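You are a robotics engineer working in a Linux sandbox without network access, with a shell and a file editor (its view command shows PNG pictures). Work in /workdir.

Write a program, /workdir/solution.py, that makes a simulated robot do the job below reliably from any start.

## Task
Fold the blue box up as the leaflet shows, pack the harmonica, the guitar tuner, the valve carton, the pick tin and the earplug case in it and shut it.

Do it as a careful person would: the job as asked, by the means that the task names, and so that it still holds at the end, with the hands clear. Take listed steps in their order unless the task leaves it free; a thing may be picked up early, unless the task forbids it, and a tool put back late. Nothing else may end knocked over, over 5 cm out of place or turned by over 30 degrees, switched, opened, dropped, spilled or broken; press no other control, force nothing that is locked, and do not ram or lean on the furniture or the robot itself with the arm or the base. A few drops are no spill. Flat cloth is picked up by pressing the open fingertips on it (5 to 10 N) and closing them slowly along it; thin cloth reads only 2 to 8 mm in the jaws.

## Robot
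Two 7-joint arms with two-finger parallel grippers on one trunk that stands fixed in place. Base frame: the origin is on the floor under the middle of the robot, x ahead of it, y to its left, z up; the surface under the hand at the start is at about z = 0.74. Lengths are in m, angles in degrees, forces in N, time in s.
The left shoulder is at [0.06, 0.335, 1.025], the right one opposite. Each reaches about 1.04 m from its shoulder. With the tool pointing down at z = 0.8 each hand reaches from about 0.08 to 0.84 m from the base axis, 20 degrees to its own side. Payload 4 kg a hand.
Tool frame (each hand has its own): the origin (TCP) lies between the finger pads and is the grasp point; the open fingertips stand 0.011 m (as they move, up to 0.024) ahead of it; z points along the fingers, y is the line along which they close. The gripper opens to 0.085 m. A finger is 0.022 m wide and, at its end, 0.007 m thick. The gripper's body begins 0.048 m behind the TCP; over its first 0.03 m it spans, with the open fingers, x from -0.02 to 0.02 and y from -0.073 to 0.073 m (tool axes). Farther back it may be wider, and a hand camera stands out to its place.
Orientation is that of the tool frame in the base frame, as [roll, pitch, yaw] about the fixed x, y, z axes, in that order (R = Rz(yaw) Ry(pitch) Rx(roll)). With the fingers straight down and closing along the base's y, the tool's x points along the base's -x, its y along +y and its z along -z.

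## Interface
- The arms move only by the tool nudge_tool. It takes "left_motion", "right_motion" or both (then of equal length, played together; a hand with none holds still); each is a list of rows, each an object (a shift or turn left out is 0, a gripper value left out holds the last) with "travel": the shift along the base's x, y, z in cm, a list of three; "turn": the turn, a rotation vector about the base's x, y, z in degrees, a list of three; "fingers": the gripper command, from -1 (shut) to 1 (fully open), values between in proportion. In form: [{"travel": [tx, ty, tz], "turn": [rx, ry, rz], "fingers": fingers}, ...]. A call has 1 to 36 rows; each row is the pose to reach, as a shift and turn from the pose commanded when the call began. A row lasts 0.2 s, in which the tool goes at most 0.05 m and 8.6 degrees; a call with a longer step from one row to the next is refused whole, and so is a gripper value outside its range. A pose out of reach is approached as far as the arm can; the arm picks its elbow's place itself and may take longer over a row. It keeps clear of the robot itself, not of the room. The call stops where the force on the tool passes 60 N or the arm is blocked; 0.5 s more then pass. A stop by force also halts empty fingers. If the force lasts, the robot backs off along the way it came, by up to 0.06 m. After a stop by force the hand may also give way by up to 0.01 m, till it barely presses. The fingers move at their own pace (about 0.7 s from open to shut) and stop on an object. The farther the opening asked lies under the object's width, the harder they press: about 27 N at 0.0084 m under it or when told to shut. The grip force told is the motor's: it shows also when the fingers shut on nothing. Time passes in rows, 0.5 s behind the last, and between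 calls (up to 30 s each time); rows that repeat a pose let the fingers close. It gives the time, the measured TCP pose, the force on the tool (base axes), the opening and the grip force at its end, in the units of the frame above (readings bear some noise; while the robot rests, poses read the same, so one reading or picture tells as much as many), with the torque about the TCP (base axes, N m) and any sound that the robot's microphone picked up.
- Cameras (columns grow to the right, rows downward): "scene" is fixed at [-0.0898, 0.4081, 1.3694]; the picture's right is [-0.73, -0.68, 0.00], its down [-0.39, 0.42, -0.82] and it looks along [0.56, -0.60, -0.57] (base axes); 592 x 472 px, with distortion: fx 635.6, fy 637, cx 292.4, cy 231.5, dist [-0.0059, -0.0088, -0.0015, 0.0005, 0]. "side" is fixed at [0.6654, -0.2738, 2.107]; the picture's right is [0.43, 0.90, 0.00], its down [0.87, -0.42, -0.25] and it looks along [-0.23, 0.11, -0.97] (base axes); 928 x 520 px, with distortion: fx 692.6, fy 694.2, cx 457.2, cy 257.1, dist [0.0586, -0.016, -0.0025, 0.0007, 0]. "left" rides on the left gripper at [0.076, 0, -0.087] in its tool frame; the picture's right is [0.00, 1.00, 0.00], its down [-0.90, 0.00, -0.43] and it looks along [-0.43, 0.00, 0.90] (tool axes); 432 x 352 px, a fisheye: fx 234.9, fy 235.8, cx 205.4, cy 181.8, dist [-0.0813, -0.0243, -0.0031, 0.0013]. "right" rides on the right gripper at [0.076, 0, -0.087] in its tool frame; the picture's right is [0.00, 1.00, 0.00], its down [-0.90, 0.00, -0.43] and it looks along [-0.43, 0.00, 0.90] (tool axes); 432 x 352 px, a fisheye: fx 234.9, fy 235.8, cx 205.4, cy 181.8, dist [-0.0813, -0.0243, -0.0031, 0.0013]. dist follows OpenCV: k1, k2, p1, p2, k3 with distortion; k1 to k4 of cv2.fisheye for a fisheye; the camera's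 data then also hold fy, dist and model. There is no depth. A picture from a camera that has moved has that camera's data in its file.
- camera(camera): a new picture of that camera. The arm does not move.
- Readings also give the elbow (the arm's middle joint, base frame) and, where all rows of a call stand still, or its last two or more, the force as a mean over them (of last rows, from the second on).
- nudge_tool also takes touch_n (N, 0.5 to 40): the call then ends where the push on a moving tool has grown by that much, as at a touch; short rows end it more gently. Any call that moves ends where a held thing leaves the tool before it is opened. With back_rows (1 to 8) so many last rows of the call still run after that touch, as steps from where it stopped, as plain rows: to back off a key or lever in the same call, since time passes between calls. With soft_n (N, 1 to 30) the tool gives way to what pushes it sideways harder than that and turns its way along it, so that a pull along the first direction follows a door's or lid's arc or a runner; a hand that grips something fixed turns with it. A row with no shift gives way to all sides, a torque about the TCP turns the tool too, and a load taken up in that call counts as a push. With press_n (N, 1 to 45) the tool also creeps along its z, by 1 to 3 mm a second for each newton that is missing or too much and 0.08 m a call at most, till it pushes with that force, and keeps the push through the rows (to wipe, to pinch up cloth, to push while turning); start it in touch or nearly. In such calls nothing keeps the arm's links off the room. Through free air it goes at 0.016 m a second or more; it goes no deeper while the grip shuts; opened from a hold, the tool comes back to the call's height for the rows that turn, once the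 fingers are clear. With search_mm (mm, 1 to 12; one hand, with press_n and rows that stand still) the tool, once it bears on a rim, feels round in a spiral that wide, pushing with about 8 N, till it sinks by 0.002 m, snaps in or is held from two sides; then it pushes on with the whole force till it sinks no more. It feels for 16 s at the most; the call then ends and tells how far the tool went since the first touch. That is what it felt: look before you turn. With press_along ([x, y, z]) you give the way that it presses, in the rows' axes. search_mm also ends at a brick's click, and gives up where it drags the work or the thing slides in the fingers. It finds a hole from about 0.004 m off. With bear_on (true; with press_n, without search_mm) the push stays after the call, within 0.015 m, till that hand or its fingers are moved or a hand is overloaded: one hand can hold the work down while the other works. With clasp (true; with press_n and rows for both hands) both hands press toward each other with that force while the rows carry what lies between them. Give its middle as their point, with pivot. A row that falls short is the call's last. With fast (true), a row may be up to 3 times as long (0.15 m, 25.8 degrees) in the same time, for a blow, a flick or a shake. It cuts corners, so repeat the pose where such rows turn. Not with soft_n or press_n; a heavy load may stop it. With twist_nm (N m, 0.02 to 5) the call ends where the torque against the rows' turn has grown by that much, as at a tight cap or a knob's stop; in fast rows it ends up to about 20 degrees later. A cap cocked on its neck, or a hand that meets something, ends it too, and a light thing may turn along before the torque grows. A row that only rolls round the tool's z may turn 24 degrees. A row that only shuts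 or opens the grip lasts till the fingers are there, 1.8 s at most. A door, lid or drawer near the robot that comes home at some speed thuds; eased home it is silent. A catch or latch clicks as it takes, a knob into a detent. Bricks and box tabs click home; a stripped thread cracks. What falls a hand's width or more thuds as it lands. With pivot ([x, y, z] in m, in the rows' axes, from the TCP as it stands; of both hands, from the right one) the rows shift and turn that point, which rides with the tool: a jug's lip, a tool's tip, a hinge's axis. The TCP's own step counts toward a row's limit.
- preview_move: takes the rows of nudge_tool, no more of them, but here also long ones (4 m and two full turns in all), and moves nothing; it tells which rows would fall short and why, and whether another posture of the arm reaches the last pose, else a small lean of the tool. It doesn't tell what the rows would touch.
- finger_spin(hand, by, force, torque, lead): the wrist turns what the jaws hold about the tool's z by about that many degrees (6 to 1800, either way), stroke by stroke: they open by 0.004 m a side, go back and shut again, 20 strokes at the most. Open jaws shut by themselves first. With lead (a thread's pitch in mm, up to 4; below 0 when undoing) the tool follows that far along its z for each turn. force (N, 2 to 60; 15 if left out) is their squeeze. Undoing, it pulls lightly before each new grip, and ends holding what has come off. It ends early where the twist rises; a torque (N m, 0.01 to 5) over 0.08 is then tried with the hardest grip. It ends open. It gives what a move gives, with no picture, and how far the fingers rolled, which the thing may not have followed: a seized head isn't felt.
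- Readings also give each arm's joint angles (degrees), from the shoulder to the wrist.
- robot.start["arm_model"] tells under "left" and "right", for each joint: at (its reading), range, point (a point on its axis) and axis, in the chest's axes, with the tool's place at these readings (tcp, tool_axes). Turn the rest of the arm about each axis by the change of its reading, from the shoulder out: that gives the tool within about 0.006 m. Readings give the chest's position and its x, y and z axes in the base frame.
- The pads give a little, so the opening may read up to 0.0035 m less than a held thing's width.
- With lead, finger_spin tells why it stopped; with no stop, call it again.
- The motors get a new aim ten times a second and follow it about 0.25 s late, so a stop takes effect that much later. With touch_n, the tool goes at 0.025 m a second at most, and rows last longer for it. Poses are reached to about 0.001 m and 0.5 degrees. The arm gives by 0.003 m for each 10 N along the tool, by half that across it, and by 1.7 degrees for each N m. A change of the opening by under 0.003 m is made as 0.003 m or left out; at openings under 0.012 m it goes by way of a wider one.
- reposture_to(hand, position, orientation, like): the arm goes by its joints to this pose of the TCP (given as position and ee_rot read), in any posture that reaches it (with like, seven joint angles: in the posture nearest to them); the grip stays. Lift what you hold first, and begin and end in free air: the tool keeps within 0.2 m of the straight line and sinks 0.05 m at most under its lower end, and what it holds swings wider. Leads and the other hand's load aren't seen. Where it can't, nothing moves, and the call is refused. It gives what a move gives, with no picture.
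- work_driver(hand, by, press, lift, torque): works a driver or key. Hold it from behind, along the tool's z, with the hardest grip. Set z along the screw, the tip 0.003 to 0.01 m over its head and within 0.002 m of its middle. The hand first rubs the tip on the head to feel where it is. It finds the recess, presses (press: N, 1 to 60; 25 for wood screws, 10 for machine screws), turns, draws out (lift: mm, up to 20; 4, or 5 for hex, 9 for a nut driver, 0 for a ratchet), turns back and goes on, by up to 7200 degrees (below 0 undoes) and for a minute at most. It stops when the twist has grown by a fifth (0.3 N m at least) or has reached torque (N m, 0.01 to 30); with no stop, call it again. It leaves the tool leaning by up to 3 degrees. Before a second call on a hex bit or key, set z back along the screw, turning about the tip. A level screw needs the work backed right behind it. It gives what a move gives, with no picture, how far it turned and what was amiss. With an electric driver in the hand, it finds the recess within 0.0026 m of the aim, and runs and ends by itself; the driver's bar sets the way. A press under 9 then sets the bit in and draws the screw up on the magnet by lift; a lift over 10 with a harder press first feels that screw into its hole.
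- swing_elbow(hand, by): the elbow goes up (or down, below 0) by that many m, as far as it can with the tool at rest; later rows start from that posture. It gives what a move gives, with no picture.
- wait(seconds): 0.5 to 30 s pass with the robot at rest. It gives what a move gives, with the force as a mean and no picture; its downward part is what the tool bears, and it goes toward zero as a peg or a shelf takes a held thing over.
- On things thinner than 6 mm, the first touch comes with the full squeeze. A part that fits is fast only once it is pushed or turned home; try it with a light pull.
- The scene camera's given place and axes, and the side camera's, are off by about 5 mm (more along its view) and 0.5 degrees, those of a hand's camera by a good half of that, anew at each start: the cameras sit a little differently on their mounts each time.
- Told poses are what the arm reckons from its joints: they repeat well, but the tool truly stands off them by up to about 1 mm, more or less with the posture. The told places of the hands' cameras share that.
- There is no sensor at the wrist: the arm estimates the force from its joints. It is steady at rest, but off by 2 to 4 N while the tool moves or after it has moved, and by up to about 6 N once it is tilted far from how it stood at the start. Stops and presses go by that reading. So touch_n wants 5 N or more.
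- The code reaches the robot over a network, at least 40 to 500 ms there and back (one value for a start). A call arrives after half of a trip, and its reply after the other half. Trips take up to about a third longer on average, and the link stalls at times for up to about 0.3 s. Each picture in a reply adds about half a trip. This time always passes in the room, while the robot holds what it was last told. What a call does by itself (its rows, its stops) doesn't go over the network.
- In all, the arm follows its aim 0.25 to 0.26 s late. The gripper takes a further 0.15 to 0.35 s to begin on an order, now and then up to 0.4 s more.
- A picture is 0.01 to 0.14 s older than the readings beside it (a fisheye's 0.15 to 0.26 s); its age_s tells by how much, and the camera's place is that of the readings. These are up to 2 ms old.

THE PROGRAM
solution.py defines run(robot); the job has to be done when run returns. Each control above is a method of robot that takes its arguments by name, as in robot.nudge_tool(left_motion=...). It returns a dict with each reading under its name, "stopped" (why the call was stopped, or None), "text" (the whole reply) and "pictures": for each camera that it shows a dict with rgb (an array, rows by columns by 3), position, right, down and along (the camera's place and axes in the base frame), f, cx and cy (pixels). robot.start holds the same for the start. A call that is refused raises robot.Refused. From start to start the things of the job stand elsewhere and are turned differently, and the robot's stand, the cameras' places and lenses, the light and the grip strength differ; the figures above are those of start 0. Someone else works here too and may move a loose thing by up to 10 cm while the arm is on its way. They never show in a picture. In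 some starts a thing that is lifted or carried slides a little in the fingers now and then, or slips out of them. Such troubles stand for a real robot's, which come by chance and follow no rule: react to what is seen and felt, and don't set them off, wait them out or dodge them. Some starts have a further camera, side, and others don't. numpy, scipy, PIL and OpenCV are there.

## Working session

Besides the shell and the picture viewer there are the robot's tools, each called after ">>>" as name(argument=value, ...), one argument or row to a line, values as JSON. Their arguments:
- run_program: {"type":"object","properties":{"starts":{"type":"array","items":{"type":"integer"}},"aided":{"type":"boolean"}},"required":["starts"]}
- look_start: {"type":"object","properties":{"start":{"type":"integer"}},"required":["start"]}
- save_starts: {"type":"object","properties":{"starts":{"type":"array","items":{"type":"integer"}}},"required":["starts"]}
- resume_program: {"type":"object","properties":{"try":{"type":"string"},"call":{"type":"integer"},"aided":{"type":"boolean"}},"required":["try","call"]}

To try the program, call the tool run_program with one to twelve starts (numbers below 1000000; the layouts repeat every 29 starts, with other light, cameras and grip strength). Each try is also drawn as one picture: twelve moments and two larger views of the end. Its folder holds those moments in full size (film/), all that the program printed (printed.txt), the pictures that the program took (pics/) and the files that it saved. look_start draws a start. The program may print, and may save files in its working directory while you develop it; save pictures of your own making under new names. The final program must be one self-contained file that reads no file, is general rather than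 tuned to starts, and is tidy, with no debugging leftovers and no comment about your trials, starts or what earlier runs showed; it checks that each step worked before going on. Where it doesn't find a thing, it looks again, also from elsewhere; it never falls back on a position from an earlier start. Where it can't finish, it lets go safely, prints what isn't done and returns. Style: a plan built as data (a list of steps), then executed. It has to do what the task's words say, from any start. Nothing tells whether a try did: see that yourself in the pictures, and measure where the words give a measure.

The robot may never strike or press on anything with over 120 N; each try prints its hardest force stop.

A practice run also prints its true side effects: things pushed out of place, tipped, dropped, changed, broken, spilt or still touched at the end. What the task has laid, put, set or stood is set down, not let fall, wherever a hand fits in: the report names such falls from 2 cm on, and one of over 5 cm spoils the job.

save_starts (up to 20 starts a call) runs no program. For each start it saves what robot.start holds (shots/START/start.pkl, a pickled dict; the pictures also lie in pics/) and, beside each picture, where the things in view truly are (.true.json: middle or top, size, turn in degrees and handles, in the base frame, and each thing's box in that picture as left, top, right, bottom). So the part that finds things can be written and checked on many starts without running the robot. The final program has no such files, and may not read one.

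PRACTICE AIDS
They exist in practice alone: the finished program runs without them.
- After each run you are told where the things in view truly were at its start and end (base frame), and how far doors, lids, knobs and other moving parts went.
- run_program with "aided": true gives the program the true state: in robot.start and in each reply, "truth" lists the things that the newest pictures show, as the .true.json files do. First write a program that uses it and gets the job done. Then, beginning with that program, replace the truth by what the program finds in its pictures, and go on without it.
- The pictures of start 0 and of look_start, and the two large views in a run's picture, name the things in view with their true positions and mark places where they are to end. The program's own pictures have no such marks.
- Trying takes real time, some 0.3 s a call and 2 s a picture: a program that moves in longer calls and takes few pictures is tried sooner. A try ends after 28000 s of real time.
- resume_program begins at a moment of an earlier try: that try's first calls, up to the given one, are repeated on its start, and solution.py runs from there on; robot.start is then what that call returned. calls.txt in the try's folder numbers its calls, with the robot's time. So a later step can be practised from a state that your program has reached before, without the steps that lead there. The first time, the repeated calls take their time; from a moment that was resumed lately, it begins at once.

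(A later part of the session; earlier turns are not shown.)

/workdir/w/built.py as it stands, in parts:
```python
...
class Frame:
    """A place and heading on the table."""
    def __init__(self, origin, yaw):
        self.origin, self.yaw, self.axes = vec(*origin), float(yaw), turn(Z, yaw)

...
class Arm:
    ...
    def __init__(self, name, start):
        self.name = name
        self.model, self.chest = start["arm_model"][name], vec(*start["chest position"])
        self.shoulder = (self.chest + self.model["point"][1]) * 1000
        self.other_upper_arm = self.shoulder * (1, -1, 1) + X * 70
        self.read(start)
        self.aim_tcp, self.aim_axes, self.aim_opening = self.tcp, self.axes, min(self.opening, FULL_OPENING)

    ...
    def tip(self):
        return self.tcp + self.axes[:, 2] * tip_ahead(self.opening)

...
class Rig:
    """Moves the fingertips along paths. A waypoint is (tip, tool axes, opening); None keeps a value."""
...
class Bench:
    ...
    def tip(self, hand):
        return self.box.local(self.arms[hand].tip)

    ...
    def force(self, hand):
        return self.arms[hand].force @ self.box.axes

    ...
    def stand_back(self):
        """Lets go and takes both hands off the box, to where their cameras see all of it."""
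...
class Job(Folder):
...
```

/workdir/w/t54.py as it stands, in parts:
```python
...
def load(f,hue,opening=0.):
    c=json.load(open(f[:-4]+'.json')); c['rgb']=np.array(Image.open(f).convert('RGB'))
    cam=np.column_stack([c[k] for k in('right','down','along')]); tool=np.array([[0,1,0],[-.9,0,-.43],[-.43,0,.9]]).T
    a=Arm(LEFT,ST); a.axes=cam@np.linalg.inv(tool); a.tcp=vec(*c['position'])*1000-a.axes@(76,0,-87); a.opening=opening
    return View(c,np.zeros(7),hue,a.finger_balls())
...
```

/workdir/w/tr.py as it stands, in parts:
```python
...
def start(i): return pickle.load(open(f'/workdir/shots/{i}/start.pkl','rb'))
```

View /workdir/runs/093_start250/film.png

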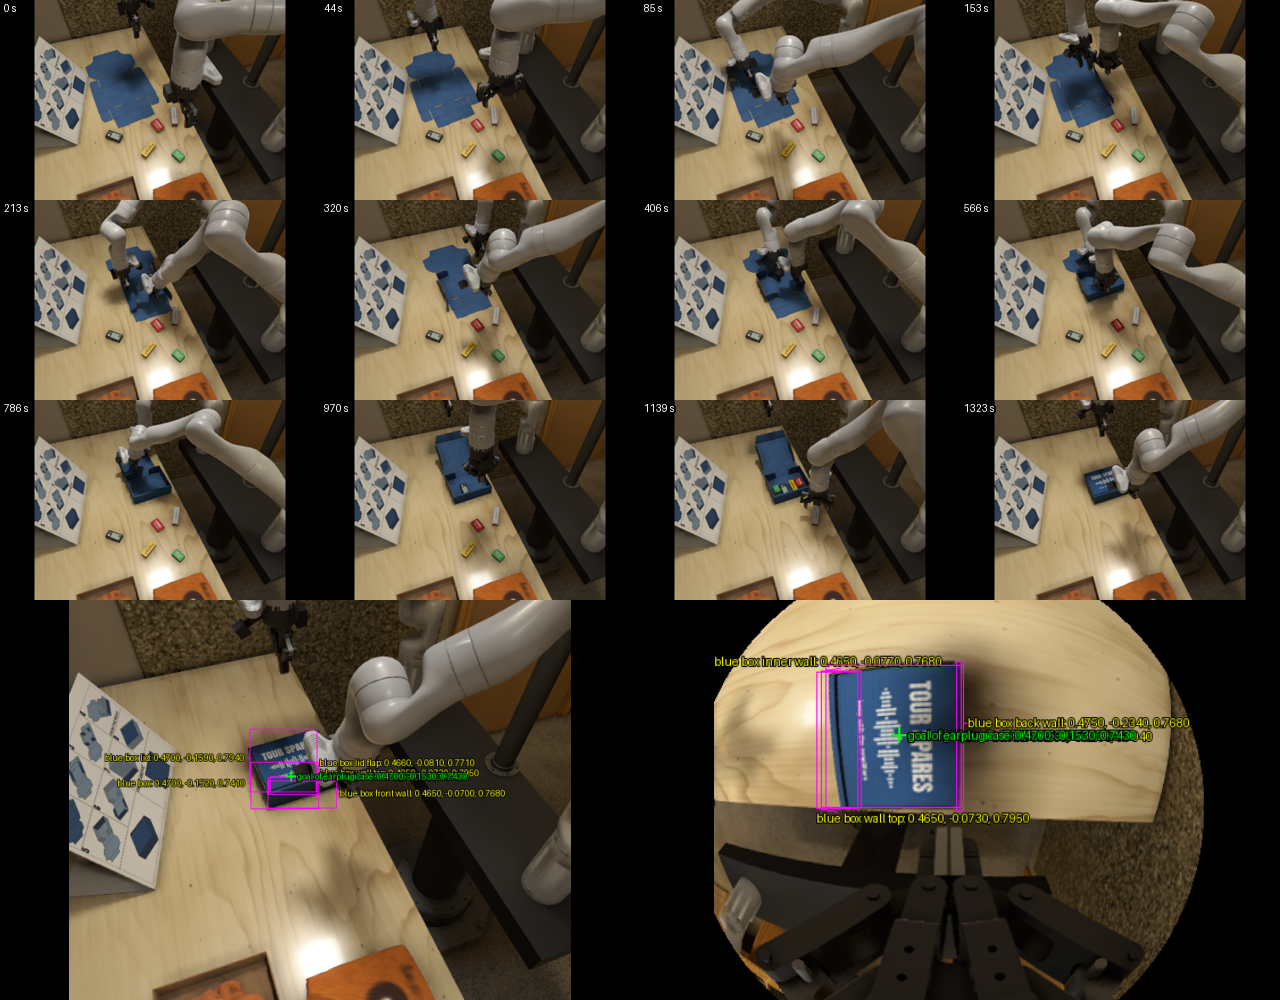

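```bash
cd /workdir/w && sed -n 136,326p m1_rig.py; cat x.sh full.py; sed -n 40,75p ../runs/093_start250/calls.txt | tr '\n' ';'
```

```text
        links = ((half + 3, ahead - 6, 14), (half + 5, ahead - 22, 17), (half + 14, ahead - 42, 21),
                 (half / 2 + 36, -35, 22), (half / 4 + 50, -54, 20), (25, -55, 32))
        return [vec(*self.tcp + self.axes @ (0, side * y, z), radius) for side in (1, -1) for y, z, radius in links]

    def balls(self):
        """Balls that cover the arm from the fingertips to the elbow."""
        body = ((0, -90, 58), (76, -100, 40), (0, -145, 65), (0, -200, 75), (0, -255, 80))
        forearm = np.linspace(self.tip - self.axes[:, 2] * TIP_TO_WRIST, self.elbow, 7)
        return (self.finger_balls() + [vec(*self.tcp + self.axes @ (x, 0, z), radius) for x, z, radius in body]
                + [vec(*point, 85) for point in forearm])

    def chain(self, joints):
        """At these joint angles: the elbow's place, and how each joint shifts (in m) and turns the tool."""
        points, axes = np.vstack([self.model["point"], self.model["tcp"]]), np.array(self.model["axis"], float)
        for k, angle in enumerate(joints - self.model["at"]):
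            spin = turn(axes[k], angle)
            points[k + 1:] = points[k] + (points[k + 1:] - points[k]) @ spin.T
            axes[k + 1:] = axes[k + 1:] @ spin.T
        return (self.chest + points[3]) * 1000, np.cross(axes, points[-1] - points[:-1]), axes

    def give(self, force):
        """How far the fingertip yields to a force on it, in the arm's present posture."""
        levers, along = self.chain(self.joints)[1], self.axes[:, 2]
        return levers.T @ (JOINT_GIVE * (levers @ force)) + 0.11 * force + 0.2 * along * (along @ force)

    def elbow_path(self, rows):
        """Where the elbow will be after each row, since the arm turns its joints no more than it must."""
        joints, tcp, axes, path = self.joints, self.aim_tcp, self.aim_axes, []
        for new_tcp, new_axes, _ in rows:
            change = np.concatenate([(new_tcp - tcp) / 1000, np.radians(rotvec(new_axes @ axes.T))])
            joints = joints + np.degrees(change @ np.linalg.pinv(np.hstack(self.chain(joints)[1:]), 0.02))
            tcp, axes = new_tcp, new_axes
            path.append(self.chain(joints)[0])

    def elbow_out(self):
        """How far the elbow stands to the right of the upright plane through shoulder and wrist."""
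        out = self.tip - self.axes[:, 2] * TIP_TO_WRIST - self.shoulder
        return (self.elbow - self.shoulder) @ unit(np.cross(out, Z))

    def is_twisted(self):
        """Whether the posture has drifted so far that some joint may soon meet its stop."""
        return abs(self.joints[2]) > 75 or abs(self.joints[4]) > 80 or self.joints[5] < 0

    def stretch(self, tips, axes):
        """The distance from the shoulder to the wrist."""
        return np.linalg.norm(tips - axes[:, 2] * TIP_TO_WRIST - self.shoulder, axis=-1)

    def overreach(self, tips, axes, reach=EASY_REACH):
        """By how much the wrist would be out of its bounds, at the worst of the points."""
        stretches = self.stretch(tips, axes)
        gaps = np.linalg.norm((tips - axes[:, 2] * TIP_TO_WRIST - self.other_upper_arm)[..., :2], axis=-1)
        return np.max(np.abs(stretches - np.clip(stretches, *reach[:2])) + np.maximum(reach[2] - gaps, 0))

    def slack_heading(self, tip, axes):
        out = tip - axes[:, 2] * TIP_TO_WRIST - self.shoulder
        return np.degrees(np.arctan2(out[1], out[0])) + SLACK_ROLL[self.name]

    def roll(self, tip, axes):
        """About how far the last joint stands off the middle of its range."""
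        return wrap(heading_and_lean(axes)[0] - self.slack_heading(tip, axes))

    def within_reach(self, tips, axes, about=None, reach=EASY_REACH):
        """The given tool axes, rolled and tilted (about an axis, if given) no more than the wrist needs there."""
        middle = np.atleast_2d(tips).mean(axis=0)
        roll = self.roll(middle, axes)
        axes = turn(Z, np.clip(roll, -reach[3], reach[3]) - roll) @ axes
        if not self.overreach(tips, axes, reach):
            return axes
        about = np.cross(Z, middle - self.shoulder) if about is None else about
        return min((turn(about, sign * angle) @ axes for angle in range(0, 41) for sign in (1, -1)),
                   key=lambda option: self.overreach(tips, option, reach))

    def viewpoint(self, target, x_axis, height):
        """The pose from which the hand's camera sees the target clear of the fingers, from that far above."""
        about = np.cross(Z, target - self.shoulder)
        for angle in range(0, -61, -2):
            axes = turn(about, angle) @ upright(x_axis)
            tip = target + axes @ (vec(0.2 * height, 0, -height) - CAMERA_FROM_TIP)
            if self.stretch(tip, axes) < EASY_REACH[1] - 15:
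                break
        return tip, self.within_reach(tip, axes)

    def halfway(self, first, second):
        """The pose between two others by which the last joint keeps off its stop."""
        lean = (heading_and_lean(first[1])[1] + heading_and_lean(second[1])[1]) / 2
        a, b = (self.slack_heading(*pose) + self.roll(*pose) for pose in (first, second))
        tip, middle = (first[0] + second[0]) / 2, (a + b) / 2
        return tip, self.within_reach(tip, upright(vec(cos(middle), sin(middle), 0), lean))


class Rig:
    """Moves the fingertips along paths. A waypoint is (tip, tool axes, opening); None keeps a value."""

    def __init__(self, robot):
        self.robot = robot
        self.arms = {name: Arm(name, robot.start) for name in HANDS}
        self.mounts = {name: np.zeros(7) for name in HANDS}
        self.wood_hues = {name: vec(*WOOD_HUE) for name in HANDS}
        self.sounds = []
        right = self.arms[RIGHT]
        self.wall = min(right.elbow[1] - 25, right.shoulder[1] - 90) - ELBOW_ROOM  # a safe y, until it is seen

    def call(self, control, **arguments):
        try:
            reply = getattr(self.robot, control)(**arguments)
        except self.robot.Refused as refusal:
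            raise Failed(f"{control} was refused: {refusal}") from refusal
        if LEFT + "_position" in reply:
            for arm in self.arms.values():
                arm.read(reply)
        self.sounds += [line for line in reply["text"].splitlines() if line.startswith("heard")]
        return reply

    def wait(self, seconds):
        self.call("wait", seconds=seconds)

    def view(self, hand):
        """A picture from that hand's camera, once the arm has come to rest."""
        self.wait(0.5)
        picture = self.call("camera", camera=hand)["pictures"][hand]
        blockers = self.arms[hand].finger_balls() + self.arms[OTHER[hand]].balls()
        return View(picture, self.mounts[hand], self.wood_hues[hand], blockers)

    def reposture(self, hand, tip, axes, like):
        arm = self.arms[hand]
        tcp = tip - axes[:, 2] * tip_ahead(arm.aim_opening)
        self.call("reposture_to", hand=hand, position=(tcp / 1000).tolist(), like=list(like),
                  orientation=Rotation.from_matrix(axes).as_euler("xyz", degrees=True).tolist())
        arm.aim_tcp, arm.aim_axes = arm.tcp, arm.axes

    def rows(self, hand, path, step):
        arm = self.arms[hand]
        tcp, axes, opening = arm.aim_tcp, arm.aim_axes, arm.aim_opening
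        rows = []
        for waypoint in path:
            tip, new_axes, new_opening = (list(waypoint) + [None, None])[:3]
            opening = opening if new_opening is None else new_opening
            ahead = tip_ahead(opening)
            start = tcp + axes[:, 2] * ahead
            tip = start if tip is None else tip
            new_axes = arm.within_reach(tip, axes if new_axes is None else new_axes, reach=FULL_REACH)
            spin = rotvec(new_axes @ axes.T)
            length = np.linalg.norm(tip - start) + np.radians(np.linalg.norm(spin)) * ahead
            count = max(1, int(np.ceil(max(length / step, np.linalg.norm(spin) / 8.0))))
            for part in np.arange(1, count + 1) / count:
                row_axes = from_rotvec(spin * part) @ axes
                rows.append((start + (tip - start) * part - row_axes[:, 2] * ahead, row_axes, opening))
            tcp, axes = rows[-1][:2]
        return rows

    def rows_clear_of_wall(self, rows):
        """Swings the right elbow up if these rows would bring it near the wall. Returns how many to play next."""
        arm = self.arms[RIGHT]

        def too_near():
            return np.flatnonzero(arm.elbow_path(rows)[:, 1] < self.wall + ELBOW_ROOM)
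        near = too_near()
        if len(near) and arm.elbow_out() > 40:
            self.call("swing_elbow", hand=RIGHT, by=0.2)
            near = too_near()
        return max(near[0], 2) if len(near) else len(rows)

    def move(self, paths, step=45.0, **options):
        """Plays the hands' paths together. Returns why the motion stopped early, or None."""
        rows = {hand: self.rows(hand, path, step) for hand, path in paths.items()}
        count, first = max(map(len, rows.values())), 0
        while first < count:
            parts = {hand: [r[min(k, len(r) - 1)] for k in range(first, min(first + 36, count))]
                     for hand, r in rows.items()}
            length = self.rows_clear_of_wall(parts[RIGHT]) if RIGHT in parts else 36
            parts, first = {hand: part[:length] for hand, part in parts.items()}, first + length
            motions = {hand + "_motion": [self.row(self.arms[hand], *row) for row in part]
                       for hand, part in parts.items()}
            reply = self.call("nudge_tool", **motions, **options)
            stopped = reply["stopped"] or ("out of reach" if "out of reach" in reply["text"] else None)
            for hand, part in parts.items():
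                arm = self.arms[hand]
                arm.aim_tcp, arm.aim_axes, arm.aim_opening = part[-1]
            if stopped:
                for hand, arm in self.arms.items():
                    if reply["stopped"] or hand + " hand out of reach" in reply["text"]:
                        arm.aim_tcp, arm.aim_axes = arm.tcp, arm.axes
                return stopped
        return None

    @staticmethod
    def row(arm, tcp, axes, opening):
        return {"travel": ((tcp - arm.aim_tcp) / 10).tolist(),
                "turn": rotvec(axes @ arm.aim_axes.T).tolist(),
                "fingers": float(np.clip(2 * opening / FULL_OPENING - 1, -1, 1))}
#!/bin/bash
# x.sh STOP "python assignments"
cat > /workdir/solution.py <<EOT
import sys; sys.path.insert(0,'/workdir/w')
import full
from dev import M
$2
def run(robot): full.run(robot,stop=$1)
EOT
"""runs the plan with logging against the truth; resumable after any step"""
import sys,os,builtins,traceback; sys.path.insert(0,'/workdir/w')
from dev import *
import dev
SHORT={'near side':'ns','far side':'fs','near back ear':'nbe','far back ear':'fbe','near front ear':'nfe','far front ear':'ffe','front wall':'fw','wall top':'wt','inner wall':'iw','near wing':'nw','far wing':'fwg','flap':'flap','back wall':'bw','lid':'lid'}
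def tname(n):
    n=n.replace('near','right').replace('far','left').replace('wing','lid wing')
    return 'blue box '+{'flap':'tuck flap'}.get(n,n)
def run(robot,stop=None,hook=None):
    out=open('log.txt','w'); real=builtins.print
    def log(*a,**k): k.pop('flush',0); real(*a,file=out,flush=True,**k)
    dev.print=log; M.print=log
    s,j,label=begin(robot); s.verbose=True; s.skip=()
    first=0 if label is None else label+1
    inspect=M.Job.inspect
    def logged(self,*a):
        try: inspect(self,*a)
        finally:
            txt=''
            if 'blue box' in s.T:
                t=s.true_frame(); e=t.local(self.box.origin); txt=f"err({e[0]:.1f},{e[1]:.1f},{M.wrap(self.box.yaw-t.yaw):.1f})"
            def tr(n):
                c=[v for k,v in s.T.items() if k==tname(n) or n=='flap' and 'flap' in k]
                return f"/{c[0]['now']:.0f}" if c else ''
            l=s.T.get('box leaflet')
            if l and self.leaflet:
                l0=s.__dict__.setdefault('l0',l); d=np.linalg.norm(np.subtract(l['centre'],l0['centre']))*1000
                if d>2.5: txt+=f' LEAFLET{d:.0f}'
            log(f"## box({self.box.origin[0]:.0f},{self.box.origin[1]:.0f},{self.box.yaw%360:.0f}) {txt} out",*[f"{v.outline_error(self.box,self.angles):.2f}" for v in self.views],*[f"{SHORT[n]}{a:.0f}{tr(n)}" for n,a in self.angles.items()])
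    M.Job.inspect=logged
    view=M.Rig.view
    def seen(self,hand):
        v=view(self,hand); a=self.arms[hand]
        if hand=='left' and 15<a.opening<70:
            for n in M.THINGS:
                t=s.T.get(n)
                if t and n in s.fresh:
                    d=(np.array(t['centre'])*1000-a.tip)@a.axes
                    if np.linalg.norm(d)<60: log('## held',n,d,'tilt',t['tilt'],'w%.1f'%a.opening)
        return v
    M.Rig.view=seen
    sight=M.Job.sight
    def sighted(self,view,thing,around,reach):
        sc,f=sight(self,view,thing,around,reach); n=[k for k in M.THINGS if M.THINGS[k].colour is thing.colour and sorted(M.THINGS[k].size)==sorted(thing.size)]
        t=s.T.get(n[0]) if n else None
        (reach!=100) and log(f'## see{reach} {sc:.2f}',f.local(np.array(t['centre'])*1000)[:2].round().astype(int) if t else f.origin)
        return sc,f
    M.Job.sight=sighted
    if not isinstance(j.packed,dict): j.packed={n:M.vec(*j.box.world(M.vec(*M.PLACES[n][0],20)),25) for n in list(M.PLACES)[:first-22]}
    if not hasattr(j.rig,'wall'):
        j.rig.wall=M.table_end(j.obstacles,j.box)
        for a in j.arms.values(): a.chest=M.vec(0,0,1.0247)
    inside=M.Job.find_inside
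    def found(self,thing):
        f=inside(self,thing); n=[k for k in M.THINGS if M.THINGS[k] is thing][0]; t=s.T.get(n)
        if f: log('## in',n[:3],self.box.local(f.origin).round().astype(int),'true',self.box.local(np.array(t['centre'])*1000).round().astype(int) if t else '')
        return f
    M.Job.find_inside=found
    if hook: hook(s,j,log)
    try:
        for k,step in list(enumerate(M.PLAN))[first:]:
            log(f"-- {k} {step.what}")
            act=step.action
            def action(job,*a,act=act):
                try: act(job,*a)
                except M.Failed as e: log('!! Failed:',e); raise
            step.action=action
            f=not M.carry_out(j,step)
            v,j.views=j.views,[]; s.mark(k); j.views=v
            if f: real('NOT DONE',k,step.what,f); return
            if stop is not None and k>=stop: break
        real('done t=%.0f wall=%.0f'%(s.last['t'],time.time()-s.t0))
    except Exception as e:
        log(traceback.format_exc()); real('EXC',k,step.what,repr(e)[:200])
40 84.9 s nudge_tool;41 91.1 s nudge_tool;42 93.1 s nudge_tool;43 93.9 s nudge_tool;44 94.8 s nudge_tool;45 98.6 s nudge_tool;46 100.0 s nudge_tool;47 100.8 s nudge_tool;48 101.9 s nudge_tool;49 105.3 s nudge_tool;50 107.9 s nudge_tool;51 110.1 s nudge_tool;52 135.7 s wait;53 137.3 s nudge_tool;54 139.1 s nudge_tool;55 139.9 s nudge_tool;56 140.7 s nudge_tool;57 143.5 s nudge_tool;58 144.6 s wait;59 144.7 s camera;60 145.9 s wait;61 146.0 s camera;62 149.6 s nudge_tool;63 153.0 s nudge_tool;64 156.0 s nudge_tool;65 157.9 s nudge_tool;66 160.1 s nudge_tool;67 161.2 s wait;68 161.3 s camera;69 162.5 s wait;70 162.7 s camera;71 167.6 s nudge_tool;72 169.8 s nudge_tool;73 173.2 s nudge_tool;74 174.8 s nudge_tool;75 177.0 s nudge_tool;
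```

```bash
cd /workdir/w && cat m5*.py
```

```text
# ---------------------------------------------------------------------------- folding

# crease: the middle of the crease on the table, the way its panel lies, the panel's length, the pushing tool's heading
FLAPS = {"near side": (vec(96.6, 0, 0), X, 53.0, X), "far side": (vec(-96.6, 0, 0), -X, 53.0, X),
         "near wing": (vec(92, 226, 0), X, 44.5, -X), "far wing": (vec(-92, 226, 0), -X, 44.5, -X),
         "flap": (vec(0, 288, 0), Y, 44.5, Y)}
# The pictures that calibrate a camera: the y looked at, the tool's heading and the camera's height.
SURVEY = {RIGHT: ((0, Y, 260), (70, X, 330), (200, -Y, 330), (70, -X, 330)),
          LEFT: ((-60, X, 330), (-80, Y, 240), (-120, -Y, 300), (-60, -X, 330))}
EASY_PLACE = vec(470, -150)
FRONT_TOOL = upright(Y, (0, -2))
FRONT_HOLD = (0, 30), (0, 25)


class Folder(Bench):
    def __init__(self, robot):
        super().__init__(robot)
        self.obstacles = self.leaflet = None

    def survey(self):
        """Finds the blank, calibrates both hand cameras on it and maps the table around it."""
        for hand in HANDS:
            self.go_home(hand)
        glances = []
        for spot in ((500, -250), (420, -120), (600, -300), (400, -330)):
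            glances.append(self.view_of_table(RIGHT, spot, Y))
            box = fit_box(glances, search_box(glances, {}, range(0, 360, 6)), {})[0]
            if glances[-1].outline_error(box, {}) < 0.25:
                break
        else:
            raise Failed("the blank is not in sight")
        self.box = box
        seen = {}
        for hand in (RIGHT, LEFT):
            seen[hand] = [self.view_of(hand, vec(0, y, 0), heading, height) for y, heading, height in SURVEY[hand]]
            self.rig.wood_hues[hand][:] = wood_hue(seen[hand], self.box)
            if hand == RIGHT:
                self.hover(RIGHT, *RIGHT_ASIDE)
        views = seen[RIGHT] + seen[LEFT]
        self.box = fit_box(views, self.box, {}, mounts=list(self.rig.mounts.values()), blurs=(4, 2, 1, 1, 0.5, 0.5))[0]
        self.obstacles = map_table(glances + views, self.box)
        self.leaflet = find_leaflet(self.obstacles)
        self.rig.wall = table_end(self.obstacles, self.box)

    def roomy_place(self, obstacles, zones, reaches):
        """The cost and place at which the zones lie on bare table and the hands reach their poses (hand, tip, lean)."""
        poses = [(self.arms[hand], vec(*tip), upright(X, lean)) for hand, tip, lean in reaches]

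        def strain(frame):
            short = [arm.overreach(frame.world(tip), frame.axes @ axes) / 9 for arm, tip, axes in poses]
            return np.sum(np.square([*(frame.origin[:2] - EASY_PLACE) / 70, (frame.yaw - 182) / 6, *short]))
        return best_place(obstacles, zones, strain, self.box)

    def slide(self, zones, reaches):
        """Takes the box by its near side and slides it to where the hands have room."""
        goal = self.roomy_place(self.obstacles, zones, reaches)[1]
        shift, yaw = self.box.local(goal.origin), wrap(goal.yaw - self.box.yaw)
        if np.linalg.norm(shift) < 5 and abs(yaw) < 1.5:
            return
        grip = vec(96.6, 0, 24)
        parts = np.linspace(0, 1, 3 + int(abs(yaw) / 3))
        tips = [turn(Z, yaw * part) @ grip + shift * part for part in parts]
        axes = self.reachable(RIGHT, tips, upright(-Y), about=X)
        self.go(RIGHT, self.over(RIGHT, grip, axes, opening=44.0))
        self.go(RIGHT, [(None, None, 0.0)] * 4)
        self.go(RIGHT, [(tip, turn(Z, yaw * part) @ axes) for tip, part in zip(tips, parts)], step=10)
        self.box = goal
        self.go(RIGHT, [(None, None, 24.0)] * 3)

    def set_crease(self, hand, crease, axes):
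        """Lifts a flat panel a little by friction on its cut edge, so that the finger can then get under that edge.

        The holding hand leans against the push. As far as it yields, the card has moved with it.
        """
        hinge, out, length, _ = FLAPS[crease]
        holder, held = OTHER[hand], self.tip(OTHER[hand])

        def press(force):
            self.box = self.box.moved(self.tip(holder) - held)
            return self.press_edge(hand, hinge + out * length, out, force)
        self.go(holder, [(self.aim(holder) + self.give(holder, out * 8),)])
        for _ in range(4):
            strain, idle = press(16.0)
            arc = [hinge + length * (out * cos(a) + Z * sin(a)) + strain for a in (8, 16, 24, 32)]
            self.push_through(hand, arc, axes, out, 9)
            lifted = (self.force(hand) - idle) @ out > 4.0
            self.go(hand, [(self.tip(hand) + out * 18,)])
            if lifted:
                break
        return press(8.0)[0]

    def fold_panel(self, crease, hand, hold, angle, seconds):
        """Folds a panel up from the table to the angle and keeps it there, for the crease to take it."""
        hinge, out, length, heading = FLAPS[crease]
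        camera = self.box.world(hinge + out * length + heading * CAMERA_FROM_TIP[0])
        if np.linalg.norm((camera - self.arms[OTHER[hand]].shoulder)[:2]) < SHOULDER_ROOM:
            heading = -heading
        stroke = [hinge + out * (length + 22), hinge + Z * length, hinge - out * 30]
        axes, start = self.reachable(hand, stroke, upright(heading, out[:2] * 2), about=out), self.angle(crease)
        self.take_places(hand, corner_pose(hinge + out * (length + 7) + Z * 8, axes, out), *hold)
        strain = self.set_crease(hand, crease, axes) if start < 18 else -3 * out
        lift = [hinge + length * (out * cos(a) + Z * (sin(a) - sin(10))) + strain * np.interp(a, (25, 60), (1, 0.4))
                for a in (15, 22, 30, 40, 50, 60) if a > min(start - 12, 55)]
        over = [hinge + Z * BOARD / 2 + (length - 12) * (out * cos(a) + Z * sin(a))
                + (BOARD / 2 - 3.5) * (out * sin(a) - Z * cos(a)) for a in np.linspace(90, angle, 6)]
        self.push_through(hand, lift, axes, out, 7)
        self.push_through(hand, over, axes, out, 10)
        self.rig.wait(seconds)
        self.push_through(hand, over[-2::-2] + [hinge + out * 20 + Z * (length + 10)], axes, out, 20)

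    def fold_ear(self, sx, sy, hand, hold):
        """Swings an ear of a standing side wall inward.

        At first only the fingertip may touch it, low down: else the wall leans in and the ear digs into the floor.
        """
        hinge, angle, swing = vec(96.6 * sx, 78.2 * sy, 0), 152, 50
        swung = self.box.axes @ upright(turn(Z, sx * sy * swing) @ X * -sx)
        least = max(abs(self.arms[hand].roll(self.box.world(hinge), swung)) + swing - EASY_REACH[3], 0)

        def pose(a, clear=0.0):
            along, normal = vec(-sx * sin(a), sy * cos(a), 0), vec(sx * cos(a), sy * sin(a), 0)
            facing = turn(Z, sx * sy * np.interp(a, (0, 50, 110), (least, swing, least))) @ X * sx
            point = hinge + along * np.interp(a, (50, 100), (47, 38)) + Z * np.interp(a, (50, 90), (9, 22))
            axes = upright(-facing, facing[:2] * np.interp(a, (50, 90), (7, 0)))
            axes = self.reachable(hand, point + normal * (12 + clear), axes)
            half = FINGER_HALF_WIDTH * abs(axes[:, 0] @ normal) + FINGER_THICKNESS * abs(axes[:, 1] @ normal)
            return point + normal * (BOARD / 2 + half + clear), axes
        outside, axes = pose(0, 38)
        self.take_places(hand, (outside + Z * 38, axes), *hold)
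        self.go(hand, [pose(0, 24)] + [pose(a) for a in np.linspace(0, angle, 16)], step=14)
        self.rig.wait(8)
        self.go(hand, [pose(a) for a in (130, 110, 90)] + [pose(90, 18), (pose(90, 18)[0] + Z * 55,)], step=25)

    def right_side(self, sx, hand, hold):
        """Pushes a side wall upright again, which folding its ears has bent outward."""
        points = [vec(x * sx, 0, 32) for x in (122, 104, 94, 108)]
        axes = self.reachable(hand, [points[0] + X * sx * 11, points[2]], upright(X), about=X)
        clear, near, pressed, eased = (corner_pose(point, axes, X * sx) for point in points)
        self.take_places(hand, clear, *hold)
        self.go(hand, [near])
        self.go(hand, [pressed] * 6 + [eased], step=6)

    def push_front(self, points, step):
        self.push_through(LEFT, [vec(0, y, z) for y, z in points], FRONT_TOOL, -Y, step)

    def crease_roll(self):
        """Folds the inner wall back over the flat front wall, so that it stays standing.

        A firm push along the panel keeps the wall top flat: else the crease behind it would give way instead.
        """
        hinge, length = vec(0, -138.5, 0), 54.0
        self.take_places(LEFT, corner_pose(hinge - Y * (length + 7) + Z * 8, FRONT_TOOL, -Y), *FRONT_HOLD)
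        if self.angle("inner wall") + self.angle("wall top") < 18:
            strain, _ = self.press_edge(LEFT, hinge - Y * length, -Y, 16.0)
            arc = [hinge + (length - min(a / 4, 6)) * forward(a) + strain for a in range(4, 49, 4)]
            self.push_through(LEFT, arc, FRONT_TOOL, -Y, 4.5)
            self.go(LEFT, [(self.tip(LEFT) - Y * 32,)], step=25)
        self.push_front([(-197.5, 2)], 25)
        self.push_front([(-185, 3), (-177, 15), (-169, 22), (-162, 25)], 8)
        self.push_front([(-153, 20), (-146, 12)], 6)
        for point in ((-137, 12), (-131, 22), (-126, 25), (-122, 19), (-120, 6)):
            self.push_front([point], 5)
        self.rig.wait(8)
        self.push_front([(-128, 18), (-138, 22), (-152, 20)], 12)

    def raise_front(self):
        """Folds the front wall up by its rolled edge."""
        hinge, length = vec(0, -81.6, 0), 58.5
        self.take_places(LEFT, corner_pose(hinge - Y * (length + 14) + Z * 8, FRONT_TOOL, -Y), *FRONT_HOLD)
        strain, _ = self.press_edge(LEFT, hinge - Y * length, -Y, 11.0)
        for part in ((5, 12, 20), (30, 45), (60, 78)):
            arc = [hinge + np.interp(a, (0, 50), (length, 53)) * forward(a) - Z * np.interp(a, (55, 80), (0, 10))
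                   + strain * np.interp(a, (20, 60, 80), (1, 0.3, 0)) for a in part]
            self.push_through(LEFT, arc, FRONT_TOOL, -Y, 6)
        self.rig.wait(6)
        self.push_front([(-140, 30)], 15)

    def roll_front(self):
        """Pinches the inner wall down over the ears, then presses the roll until its tabs click into the floor."""
        hinge, wide = vec(0, -81.6, BOARD / 2), FULL_OPENING * toward(45)
        start = hinge + 50 * forward(np.clip(self.angle("front wall") - 18, 8, 35))
        back = start + 35 * forward(45)
        self.take_places(LEFT, jaws(back, back + wide), *FRONT_HOLD)
        self.go(LEFT, [jaws(start, start + wide)], step=15)
        rising = [hinge + 38 * forward(a) for a in (45, 60, 75, 88)]
        self.go(LEFT, [jaws(outer, outer + wide) for outer in rising], step=10)
        for height, roll in ((40, 85), (40, 100), (38, 120), (32, 145), (26, 165)):
            self.go(LEFT, [jaws(vec(0, -82.5, height), on_inner_wall(roll, 32))], step=8)
        self.go(LEFT, [(vec(0, -78, 24), upright(-X), 0.0)] * 4, step=8)
        self.rig.wait(6)
        self.go(RIGHT, [(self.tip(RIGHT) + Z * 90,), (vec(68, 0, 95), upright(Y, (0, 32))), (vec(68, -75, 80),)])
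        ridge = self.tip(LEFT)[:2] + (70, 1.5)
        self.go(RIGHT, [(vec(*ridge, 72),), (vec(*ridge, 62),)], step=4)
        self.press_roll()
        self.go(RIGHT, [(self.tip(RIGHT) + Z * 20,), (vec(40, 40, 120),)])
        self.go(LEFT, [(self.tip(LEFT), None, FULL_OPENING)] * 4)

    def press_roll(self):
        """Presses the roll down with both hands until its tabs have clicked, and a while longer to flatten its top."""
        pushes, patience = ((RIGHT, vec(0, 1, 5.5), 46), (LEFT, vec(0, 0, 3), 22)), 10
        self.rig.sounds.clear()
        for _ in range(36):
            if self.tip(RIGHT)[1] < self.tip(LEFT)[1] - 8:
                raise Failed("the finger has slid off the roll")
            lower = {hand: [(self.aim(hand) - self.give(hand, push),)] for hand, push, limit in pushes
                     if self.force(hand)[2] < limit}
            if "click" in " ".join(self.rig.sounds):
                patience = min(patience, 4)
            if not lower:
                self.rig.wait(2)
                patience -= 1
            if not patience or lower and self.attempt(lower, step=3):
                break

    def raise_back(self):
        """Takes the lid by its flap and swings it up, so that the back wall's crease is set."""
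        def pose(back, flap, radius=20):
            return on_lid(back, 0, LID) + radius * toward(back + flap), upright(-X, (0, 90 - back - flap))
        start = self.angle("back wall")
        crease = on_lid(start, 0, LID) + Z * 18.4
        self.hover(RIGHT, crease + vec(0, 18, 80), upright(-X), opening=62.0)
        self.above_floor(LEFT, (-20, 35), (0, -42))
        self.bear(LEFT, 20)
        self.go(RIGHT, [(crease + Y * 18,)])
        self.go(RIGHT, [(crease + Y * (w / 2 - w / 7), None, w) for w in (50, 40, 30, 20, 10, 0, 0, 0)])
        rising = {a: pose(a, np.interp(a, (0, 45, 90), (90, 58, 42))) for a in (10, 20, 30, 45, 55, 65, 75, 82, 88)}
        self.go(RIGHT, [waypoint for a, waypoint in rising.items() if min(start, 44) < a <= 55], step=15)
        self.attempt({RIGHT: [waypoint for a, waypoint in rising.items() if a > 55]}, step=15)
        self.rig.wait(15)
        self.go(RIGHT, [pose(a, 46) for a in (75, 60, 45)], step=20)
        self.go(RIGHT, [(None, None, 30.0)])
        self.go(RIGHT, [pose(45, 46, 70)])

    def tip_lid(self):
        """With the left hand against the front wall, the right one pushes the lid over until it is two thirds shut."""
        def behind_lid(back, lid, clear=0.0):
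            lean = np.interp(back + lid, (40, 75), (20, 0))
            if back + lid < 90:
                spot = on_lid(back, lid, LID) + Y * BOARD / 2 - toward(90 - lean) * 22
            else:
                spot = on_lid(back, lid, LID - 22, BOARD / 2)
            return spot + toward(-lean) * (FINGER_HALF_WIDTH + clear), upright(Y, (0, lean))
        back, lid = self.angle("back wall"), self.angle("lid")
        self.go(LEFT, self.over(LEFT, vec(0, -108, 42), upright(-X, (0, -52))) + [(vec(0, -87.5, 42),)])
        self.go(RIGHT, self.over(RIGHT, *behind_lid(back, lid, 32), height=OVER_LID))
        rising = [behind_lid(angle, max(lid, 12)) for angle in (50, 60, 77, 90) if angle > back]
        self.go(RIGHT, rising + [behind_lid(90, angle) for angle in (20, 30, 45, 58) if angle > min(lid, 50)], step=12)

    def tuck_flap(self, lid):
        """With the right hand behind the back wall, the left bends the flap in and leads it behind the front wall."""
        def before_flap(lid, flap, clear=0.0):
            return on_flap(89, lid, flap, 26) + toward(lid + flap - 1) * clear + vec(0, -4, 3), upright(-X, (0, -35))
        if lid < 62:
            self.tip_lid()
            self.go(LEFT, [(vec(0, -140, 55),), (vec(0, -140, 150),), before_flap(58, 46, 20)])
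            self.go(LEFT, [before_flap(58, 46), before_flap(60, 62)], step=6)
        else:
            self.hover(LEFT, vec(0, -125, 90), upright(-X, (0, -35)))
        self.go(RIGHT, [(self.aim(RIGHT) + vec(0, 8, 14),)] + self.over(RIGHT, vec(0, 115, 42), upright(Y), height=130))
        self.go(RIGHT, [(vec(0, 91.5, 42),)], step=6)
        tuck = ((61, 75), (62, 90), (65, 104), (72, 106), (79, 103))
        self.go(LEFT, [before_flap(max(angle, lid), flap) for angle, flap in tuck], step=5)
        self.go(RIGHT, [(vec(0, 99, 42),), (vec(0, 99, 75),)], step=20)

    def shut(self):
        """Tucks the flap in and presses the lid home. The lid would spring open, so one hand always holds it."""
        lid = self.angle("back wall") + self.angle("lid") - 90
        if lid < 80:
            self.tuck_flap(lid)
        self.go(RIGHT, self.over(RIGHT, vec(0, 10, 82), upright(Y), height=95))
        self.attempt({RIGHT: [(vec(0, 10, z),) for z in (78, 75, 72, 69)],
                      LEFT: [(self.aim(LEFT) - Y * back,) for back in (0, 0, 2, 4)]})
        self.go(LEFT, [(self.aim(LEFT) + vec(0, -30, 4),)], step=8)
        if self.attempt({RIGHT: [(vec(0, 8, 59),)]}, step=3, touch_n=18):
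            raise Failed("the lid does not go down")
        self.go(RIGHT, [(vec(0, 7, 54.5),)], step=3)
        self.rig.wait(25)
        self.go(RIGHT, [(vec(0, 7, 62),), (vec(0, 7, 80),)], step=6)
```

```bash
cd /workdir/w && cat > logtail.py <<'E'


_call, _carry, _n = Rig.call, carry_out, [0]
def _logged(self, control, **arguments):
    _n[0] += 1
    reply = _call(self, control, **arguments)
    if reply["stopped"] and "touch" not in reply["stopped"] or "out of reach" in reply["text"]:
        print("   call", _n[0], "t", reply.get("t"), reply["stopped"], [l for l in reply["text"].splitlines() if "reach" in l][:1],
              {h: (a.tip.round().tolist(), a.force.round().tolist(), a.joints.round().tolist()) for h, a in self.arms.items()})
    return reply
Rig.call = _logged
def carry_out(job, step):
    _steps.append((_n[0], step.what[:28]))
    open("steps.txt", "w").write("\n".join(map(str, _steps)))
    return _carry(job, step)
_steps = []
E
cat built.py logtail.py > ../solution.py
```

```text
(no output)
```

>>> run_program(
  starts=[250],
  aided=true,
)

```text
start 250: the program ran to its end; ended at 1224 s after 521 calls; force stops 0; side effects: none; picture: runs/094_start250/film.png
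truly, at the start (base frame, m): blue box middle [0.597, -0.159, 0.741], turned -174.0 degrees; harmonica middle [0.409, 0.067, 0.749], turned -107.0 degrees; blue box inside top [0.598, -0.161, 0.743], turned -174.0 degrees; guitar tuner middle [0.695, 0.081, 0.748], turned -40.0 degrees; valve carton middle [0.571, 0.193, 0.752], turned 35.0 degrees; pick tin middle [0.498, 0.092, 0.749], turned 106.0 degrees; earplug case middle [0.464, 0.256, 0.749], turned 116.0 degrees; blue box right side middle [0.475, -0.171, 0.741], turned to 0.0 degrees (shut 90.0, open 0.0); blue box right back ear middle [0.486, -0.278, 0.741], turned to 0.0 degrees (shut 90.0, open 0.0); blue box back wall middle [0.608, -0.267, 0.741], turned to -0.0 degrees (shut 90.0, open 0.0); blue box right front ear middle [0.465, -0.064, 0.741], turned to -0.0 degrees (shut 90.0, open 0.0); blue box right lid wing middle [0.507, -0.384, 0.741], turned to 0.0 degrees (shut 90.0, open 0.0); folded orange t-shirt middle [0.513, 0.441, 0.771], turned -89.0 degrees; blue box front wall middle [0.587, -0.052, 0.741], turned to -0.0 degrees (shut 90.0, open 0.0); blue box lid middle [0.618, -0.37, 0.741], turned to 0.0 degrees (shut 90.0, open 0.0); blue box wall top middle [0.584, -0.022, 0.741], turned to -0.0 degrees (shut 90.0, open 0.0)
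truly, at the end (base frame, m): blue box middle [0.469, -0.153, 0.741], turned -177.0 degrees; harmonica middle [0.466, -0.204, 0.752], turned 3.0 degrees; blue box inside top [0.469, -0.154, 0.743], turned -177.0 degrees; guitar tuner middle [0.492, -0.133, 0.751], turned -87.0 degrees; valve carton middle [0.444, -0.138, 0.755], turned -87.0 degrees; pick tin middle [0.406, -0.154, 0.752], turned 93.0 degrees; earplug case middle [0.53, -0.148, 0.752], turned 93.0 degrees; blue box wall top middle [0.465, -0.074, 0.794], turned to 90.9 degrees (shut 90.0, open 0.0); blue box front wall middle [0.465, -0.071, 0.768], turned to 89.5 degrees (shut 90.0, open 0.0); blue box inner wall middle [0.465, -0.077, 0.768], turned to 89.6 degrees (shut 90.0, open 0.0); blue box lid flap middle [0.465, -0.082, 0.771], turned to 85.6 degrees (shut 90.0, open 0.0); blue box lid middle [0.469, -0.16, 0.794], turned to 92.8 degrees (shut 90.0, open 0.0); blue box right front ear middle [0.398, -0.078, 0.768], turned to 89.6 degrees (shut 90.0, open 0.0); blue box left front ear middle [0.532, -0.071, 0.768], turned to 89.6 degrees (shut 90.0, open 0.0); blue box back wall middle [0.473, -0.235, 0.768], turned to 87.7 degrees (shut 90.0, open 0.0); blue box right back ear middle [0.406, -0.235, 0.768], turned to 89.5 degrees (shut 90.0, open 0.0)
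truly, parts that move: blue box right side turns from 90 (shut) to 0 (open) degrees: 0 at the start, 0 to 145.7 on the way, 89.6 at the end; blue box right back ear turns from 90 (shut) to 0 (open) degrees: 0 at the start, -26.4 to 149 on the way, 89.5 at the end; blue box back wall turns from 90 (shut) to 0 (open) degrees: -0 at the start, -0.4 to 90.4 on the way, 87.7 at the end; blue box right front ear turns from 90 (shut) to 0 (open) degrees: -0 at the start, -26.4 to 147.2 on the way, 89.6 at the end; blue box right lid wing turns from 90 (shut) to 0 (open) degrees: 0 at the start, 0 to 164.7 on the way, 98.3 at the end; blue box front wall turns from 90 (shut) to 0 (open) degrees: -0 at the start, -0.2 to 90.6 on the way, 89.5 at the end; blue box lid turns from 90 (shut) to 0 (open) degrees: 0 at the start, -0.2 to 92.8 on the way, 92.8 at the end; blue box wall top turns from 90 (shut) to 0 (open) degrees: -0 at the start, -0 to 95 on the way, 90.9 at the end
   call 14 t 34.3 None ['right hand out of reach, approached as far as the arm can: row 1'] {'left': ([460.0, 200.0, 1040.0], [1.0, -1.0, -1.0], [-13.0, 22.0, -45.0, 86.0, 16.0, 79.0, 57.0]), 'right': ([612.0, -222.0, 960.0], [-0.0, 0.0, -0.0], [5.0, 38.0, -11.0, 65.0, 7.0, 78.0, 170.0])}
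The box is folded, packed and shut.
```

```bash
cd /workdir && cat > solution.py <<'E'
def run(robot):
    print(robot.start["text"][:1500])
E
awk '{d=$2-p; if(d>5 && $4=="nudge_tool" && NR>1) printf "%s:%.1f ", $1, d; p=$2}' runs/093_start250/calls.txt; echo; cat runs/094_start250/steps.txt | tr '\n' ' '
```

```text
8:6.1 11:8.0 28:5.9 34:9.3 41:6.2 81:7.1 96:6.6 101:6.9 111:6.8 114:7.2 118:5.8 126:6.6 136:6.1 138:7.4 141:5.6 150:6.6 166:6.8 170:6.7 176:8.5 182:7.2 311:5.5 341:5.3 378:6.4 403:8.0 407:5.7 417:6.0 428:7.9 432:5.4 453:8.1 457:7.3 470:6.0 481:9.4 502:9.7 506:6.2 533:23.7 541:7.2 
(0, 'find the blank and clear a s') (39, 'fold up the near side') (62, 'make room for the far side') (72, 'fold up the far side') (92, 'make room for the ears') (102, 'turn in the far back ear') (114, 'turn in the near back ear') (126, 'turn in the far front ear') (138, 'turn in the near front ear') (150, 'make room for the front wall') (156, 'stand the near side upright') (167, 'stand the far side upright') (178, 'crease the inner wall') (201, 'fold up the front wall') (217, 'make room for the roll') (223, 'roll the inner wall in and l') (262, 'make room for the far wing') (268, 'fold up the far wing') (288, 'make room for the lid') (298, 'fold up the near wing') (319, 'fold up the flap') (339, 'fold up the back wall') (356, 'pack the guitar tuner') (381, 'pack the valve carton') (415, 'pack the pick tin') (440, 'pack the earplug case') (468, 'pack the harmonica') (493, 'keep the things off the wall') (499, 'shut the lid')
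```

>>> resume_program(
  try="093_start250",
  call=63,
  aided=true,
)

```text
start 250: the program ran to its end; ended at 153 s after 0 calls; force stops 0; side effects: none; picture: runs/095_start250/film.png
truly, at the start (base frame, m): blue box middle [0.597, -0.159, 0.741], turned -174.0 degrees; harmonica middle [0.409, 0.067, 0.749], turned -107.0 degrees; blue box inside top [0.598, -0.161, 0.743], turned -174.0 degrees; guitar tuner middle [0.695, 0.081, 0.748], turned -40.0 degrees; valve carton middle [0.571, 0.193, 0.752], turned 35.0 degrees; pick tin middle [0.498, 0.092, 0.749], turned 106.0 degrees; earplug case middle [0.464, 0.256, 0.749], turned 116.0 degrees; blue box right side middle [0.475, -0.171, 0.741], turned to 0.0 degrees (shut 90.0, open 0.0); blue box right back ear middle [0.486, -0.278, 0.741], turned to 0.0 degrees (shut 90.0, open 0.0); blue box back wall middle [0.608, -0.267, 0.741], turned to -0.0 degrees (shut 90.0, open 0.0); blue box right front ear middle [0.465, -0.064, 0.741], turned to -0.0 degrees (shut 90.0, open 0.0); blue box right lid wing middle [0.507, -0.384, 0.741], turned to 0.0 degrees (shut 90.0, open 0.0); folded orange t-shirt middle [0.513, 0.441, 0.771], turned -89.0 degrees; blue box front wall middle [0.587, -0.052, 0.741], turned to -0.0 degrees (shut 90.0, open 0.0); blue box lid middle [0.618, -0.37, 0.741], turned to 0.0 degrees (shut 90.0, open 0.0); blue box wall top middle [0.584, -0.022, 0.741], turned to -0.0 degrees (shut 90.0, open 0.0)
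truly, at the end (base frame, m): blue box middle [0.597, -0.159, 0.741], turned -174.0 degrees; harmonica middle [0.409, 0.067, 0.749], turned -107.0 degrees; blue box inside top [0.597, -0.161, 0.743], turned -174.0 degrees; guitar tuner middle [0.695, 0.081, 0.748], turned -40.0 degrees; valve carton middle [0.571, 0.193, 0.752], turned 35.0 degrees; pick tin middle [0.498, 0.092, 0.749], turned 106.0 degrees; earplug case middle [0.464, 0.256, 0.749], turned 116.0 degrees; blue box right front ear middle [0.484, -0.063, 0.768], turned to -11.0 degrees (shut 90.0, open 0.0); blue box right side middle [0.5, -0.169, 0.768], turned to 86.5 degrees (shut 90.0, open 0.0); blue box front wall middle [0.587, -0.052, 0.742], turned to 0.0 degrees (shut 90.0, open 0.0); blue box wall top middle [0.584, -0.022, 0.742], turned to -0.0 degrees (shut 90.0, open 0.0); blue box right back ear middle [0.505, -0.276, 0.768], turned to -11.0 degrees (shut 90.0, open 0.0); blue box inner wall middle [0.581, 0.007, 0.742], turned to -0.0 degrees (shut 90.0, open 0.0); blue box back wall middle [0.608, -0.267, 0.742], turned to 0.1 degrees (shut 90.0, open 0.0); blue box left side middle [0.72, -0.147, 0.742], turned to 0.1 degrees (shut 90.0, open 0.0); blue box left front ear middle [0.709, -0.04, 0.742], turned to -0.0 degrees (shut 90.0, open 0.0)
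truly, parts that move: blue box right side turns from 90 (shut) to 0 (open) degrees: 0 at the start, 0 to 145 on the way, 86.5 at the end; blue box right back ear turns from 90 (shut) to 0 (open) degrees: 0 at the start, -24.5 to 0.1 on the way, -11 at the end; blue box back wall turns from 90 (shut) to 0 (open) degrees: -0 at the start, -0 to 0.2 on the way, 0.1 at the end; blue box right front ear turns from 90 (shut) to 0 (open) degrees: -0 at the start, -24.5 to -0 on the way, -11 at the end; blue box right lid wing turns from 90 (shut) to 0 (open) degrees: 0 at the start, 0 to 0 on the way, -0 at the end; blue box front wall turns from 90 (shut) to 0 (open) degrees: -0 at the start, -0 to -0 on the way, 0 at the end; blue box lid turns from 90 (shut) to 0 (open) degrees: 0 at the start, -0.1 to 0 on the way, -0.1 at the end; blue box wall top turns from 90 (shut) to 0 (open) degrees: -0 at the start, -0 to -0 on the way, -0 at the end
t: 153.0
left_position: [0.4754, -0.1071, 0.906]
left_ee_rot: [-175.6, -4.1, -112.9]
left_force: [2.8, 1.7, 0.5]
left_ft_torque: [-0.42, 0.11, -0.15]
left_grip_width: 0.0
left_gripper_force: 25.5
left_joint angles: [23.3, 51.2, -48.4, 69.3, 37.7, 68.9, 42.9]
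left_elbow: [0.3611, 0.2091, 1.2921]
right_position: [0.5689, -0.1335, 0.947]
right_ee_rot: [-173.7, -5.3, 39.5]
right_force: [1.0, 3.4, 1.1]
right_ft_torque: [-0.28, 0.0, 0.0]
right_grip_width: 0.0439
right_gripper_force: 0.1
right_joint angles: [29.0, 35.3, 21.9, 78.1, -22.2, 68.4, 37.0]
right_elbow: [0.2769, -0.216, 1.3669]
left joints allow a turn about the tool's z of: [150.0, -270.0]
chest position: [0.0004, 0.0009, 1.0246]
chest axes: [[1.0, 0.0, -0.0003], [0.0, 1.0, -0.001], [0.0003, 0.001, 1.0]]
stops so far: 1
stopped in row 14 (right hand): the arm was blocked (hand on the other arm); the commanded pose is now the measured one
```

```bash
cd /workdir && cat w/built.py > solution.py && cat >> solution.py <<'E'


def run(robot):
    print(robot.start["text"][:1500])
    job = Job.__new__(Job)
    st = dict(robot.start)
    if "arm_model" not in st:
        import pickle
        st["arm_model"] = pickle.load(open('/workdir/shots/1/start.pkl', 'rb'))["arm_model"]
    robot.start = st
    job.__init__(robot)
    job.box = Frame((597, -159, 740), 186)
    for a in job.arms.values():
        a.aim_opening = 0.0
    call = Rig.call
    def logged(self, control, **k):
        r = call(self, control, **k)
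        print(control, list(k), [len(v) for v in k.values() if isinstance(v, list)], r["stopped"], [l for l in r["text"].splitlines() if "reach" in l],
              {h: (a.tip.round().tolist(), a.joints.round().tolist()) for h, a in self.arms.items()})
        return r
    Rig.call = logged
    job.stand_back()
E
```

```text
(no output)
```

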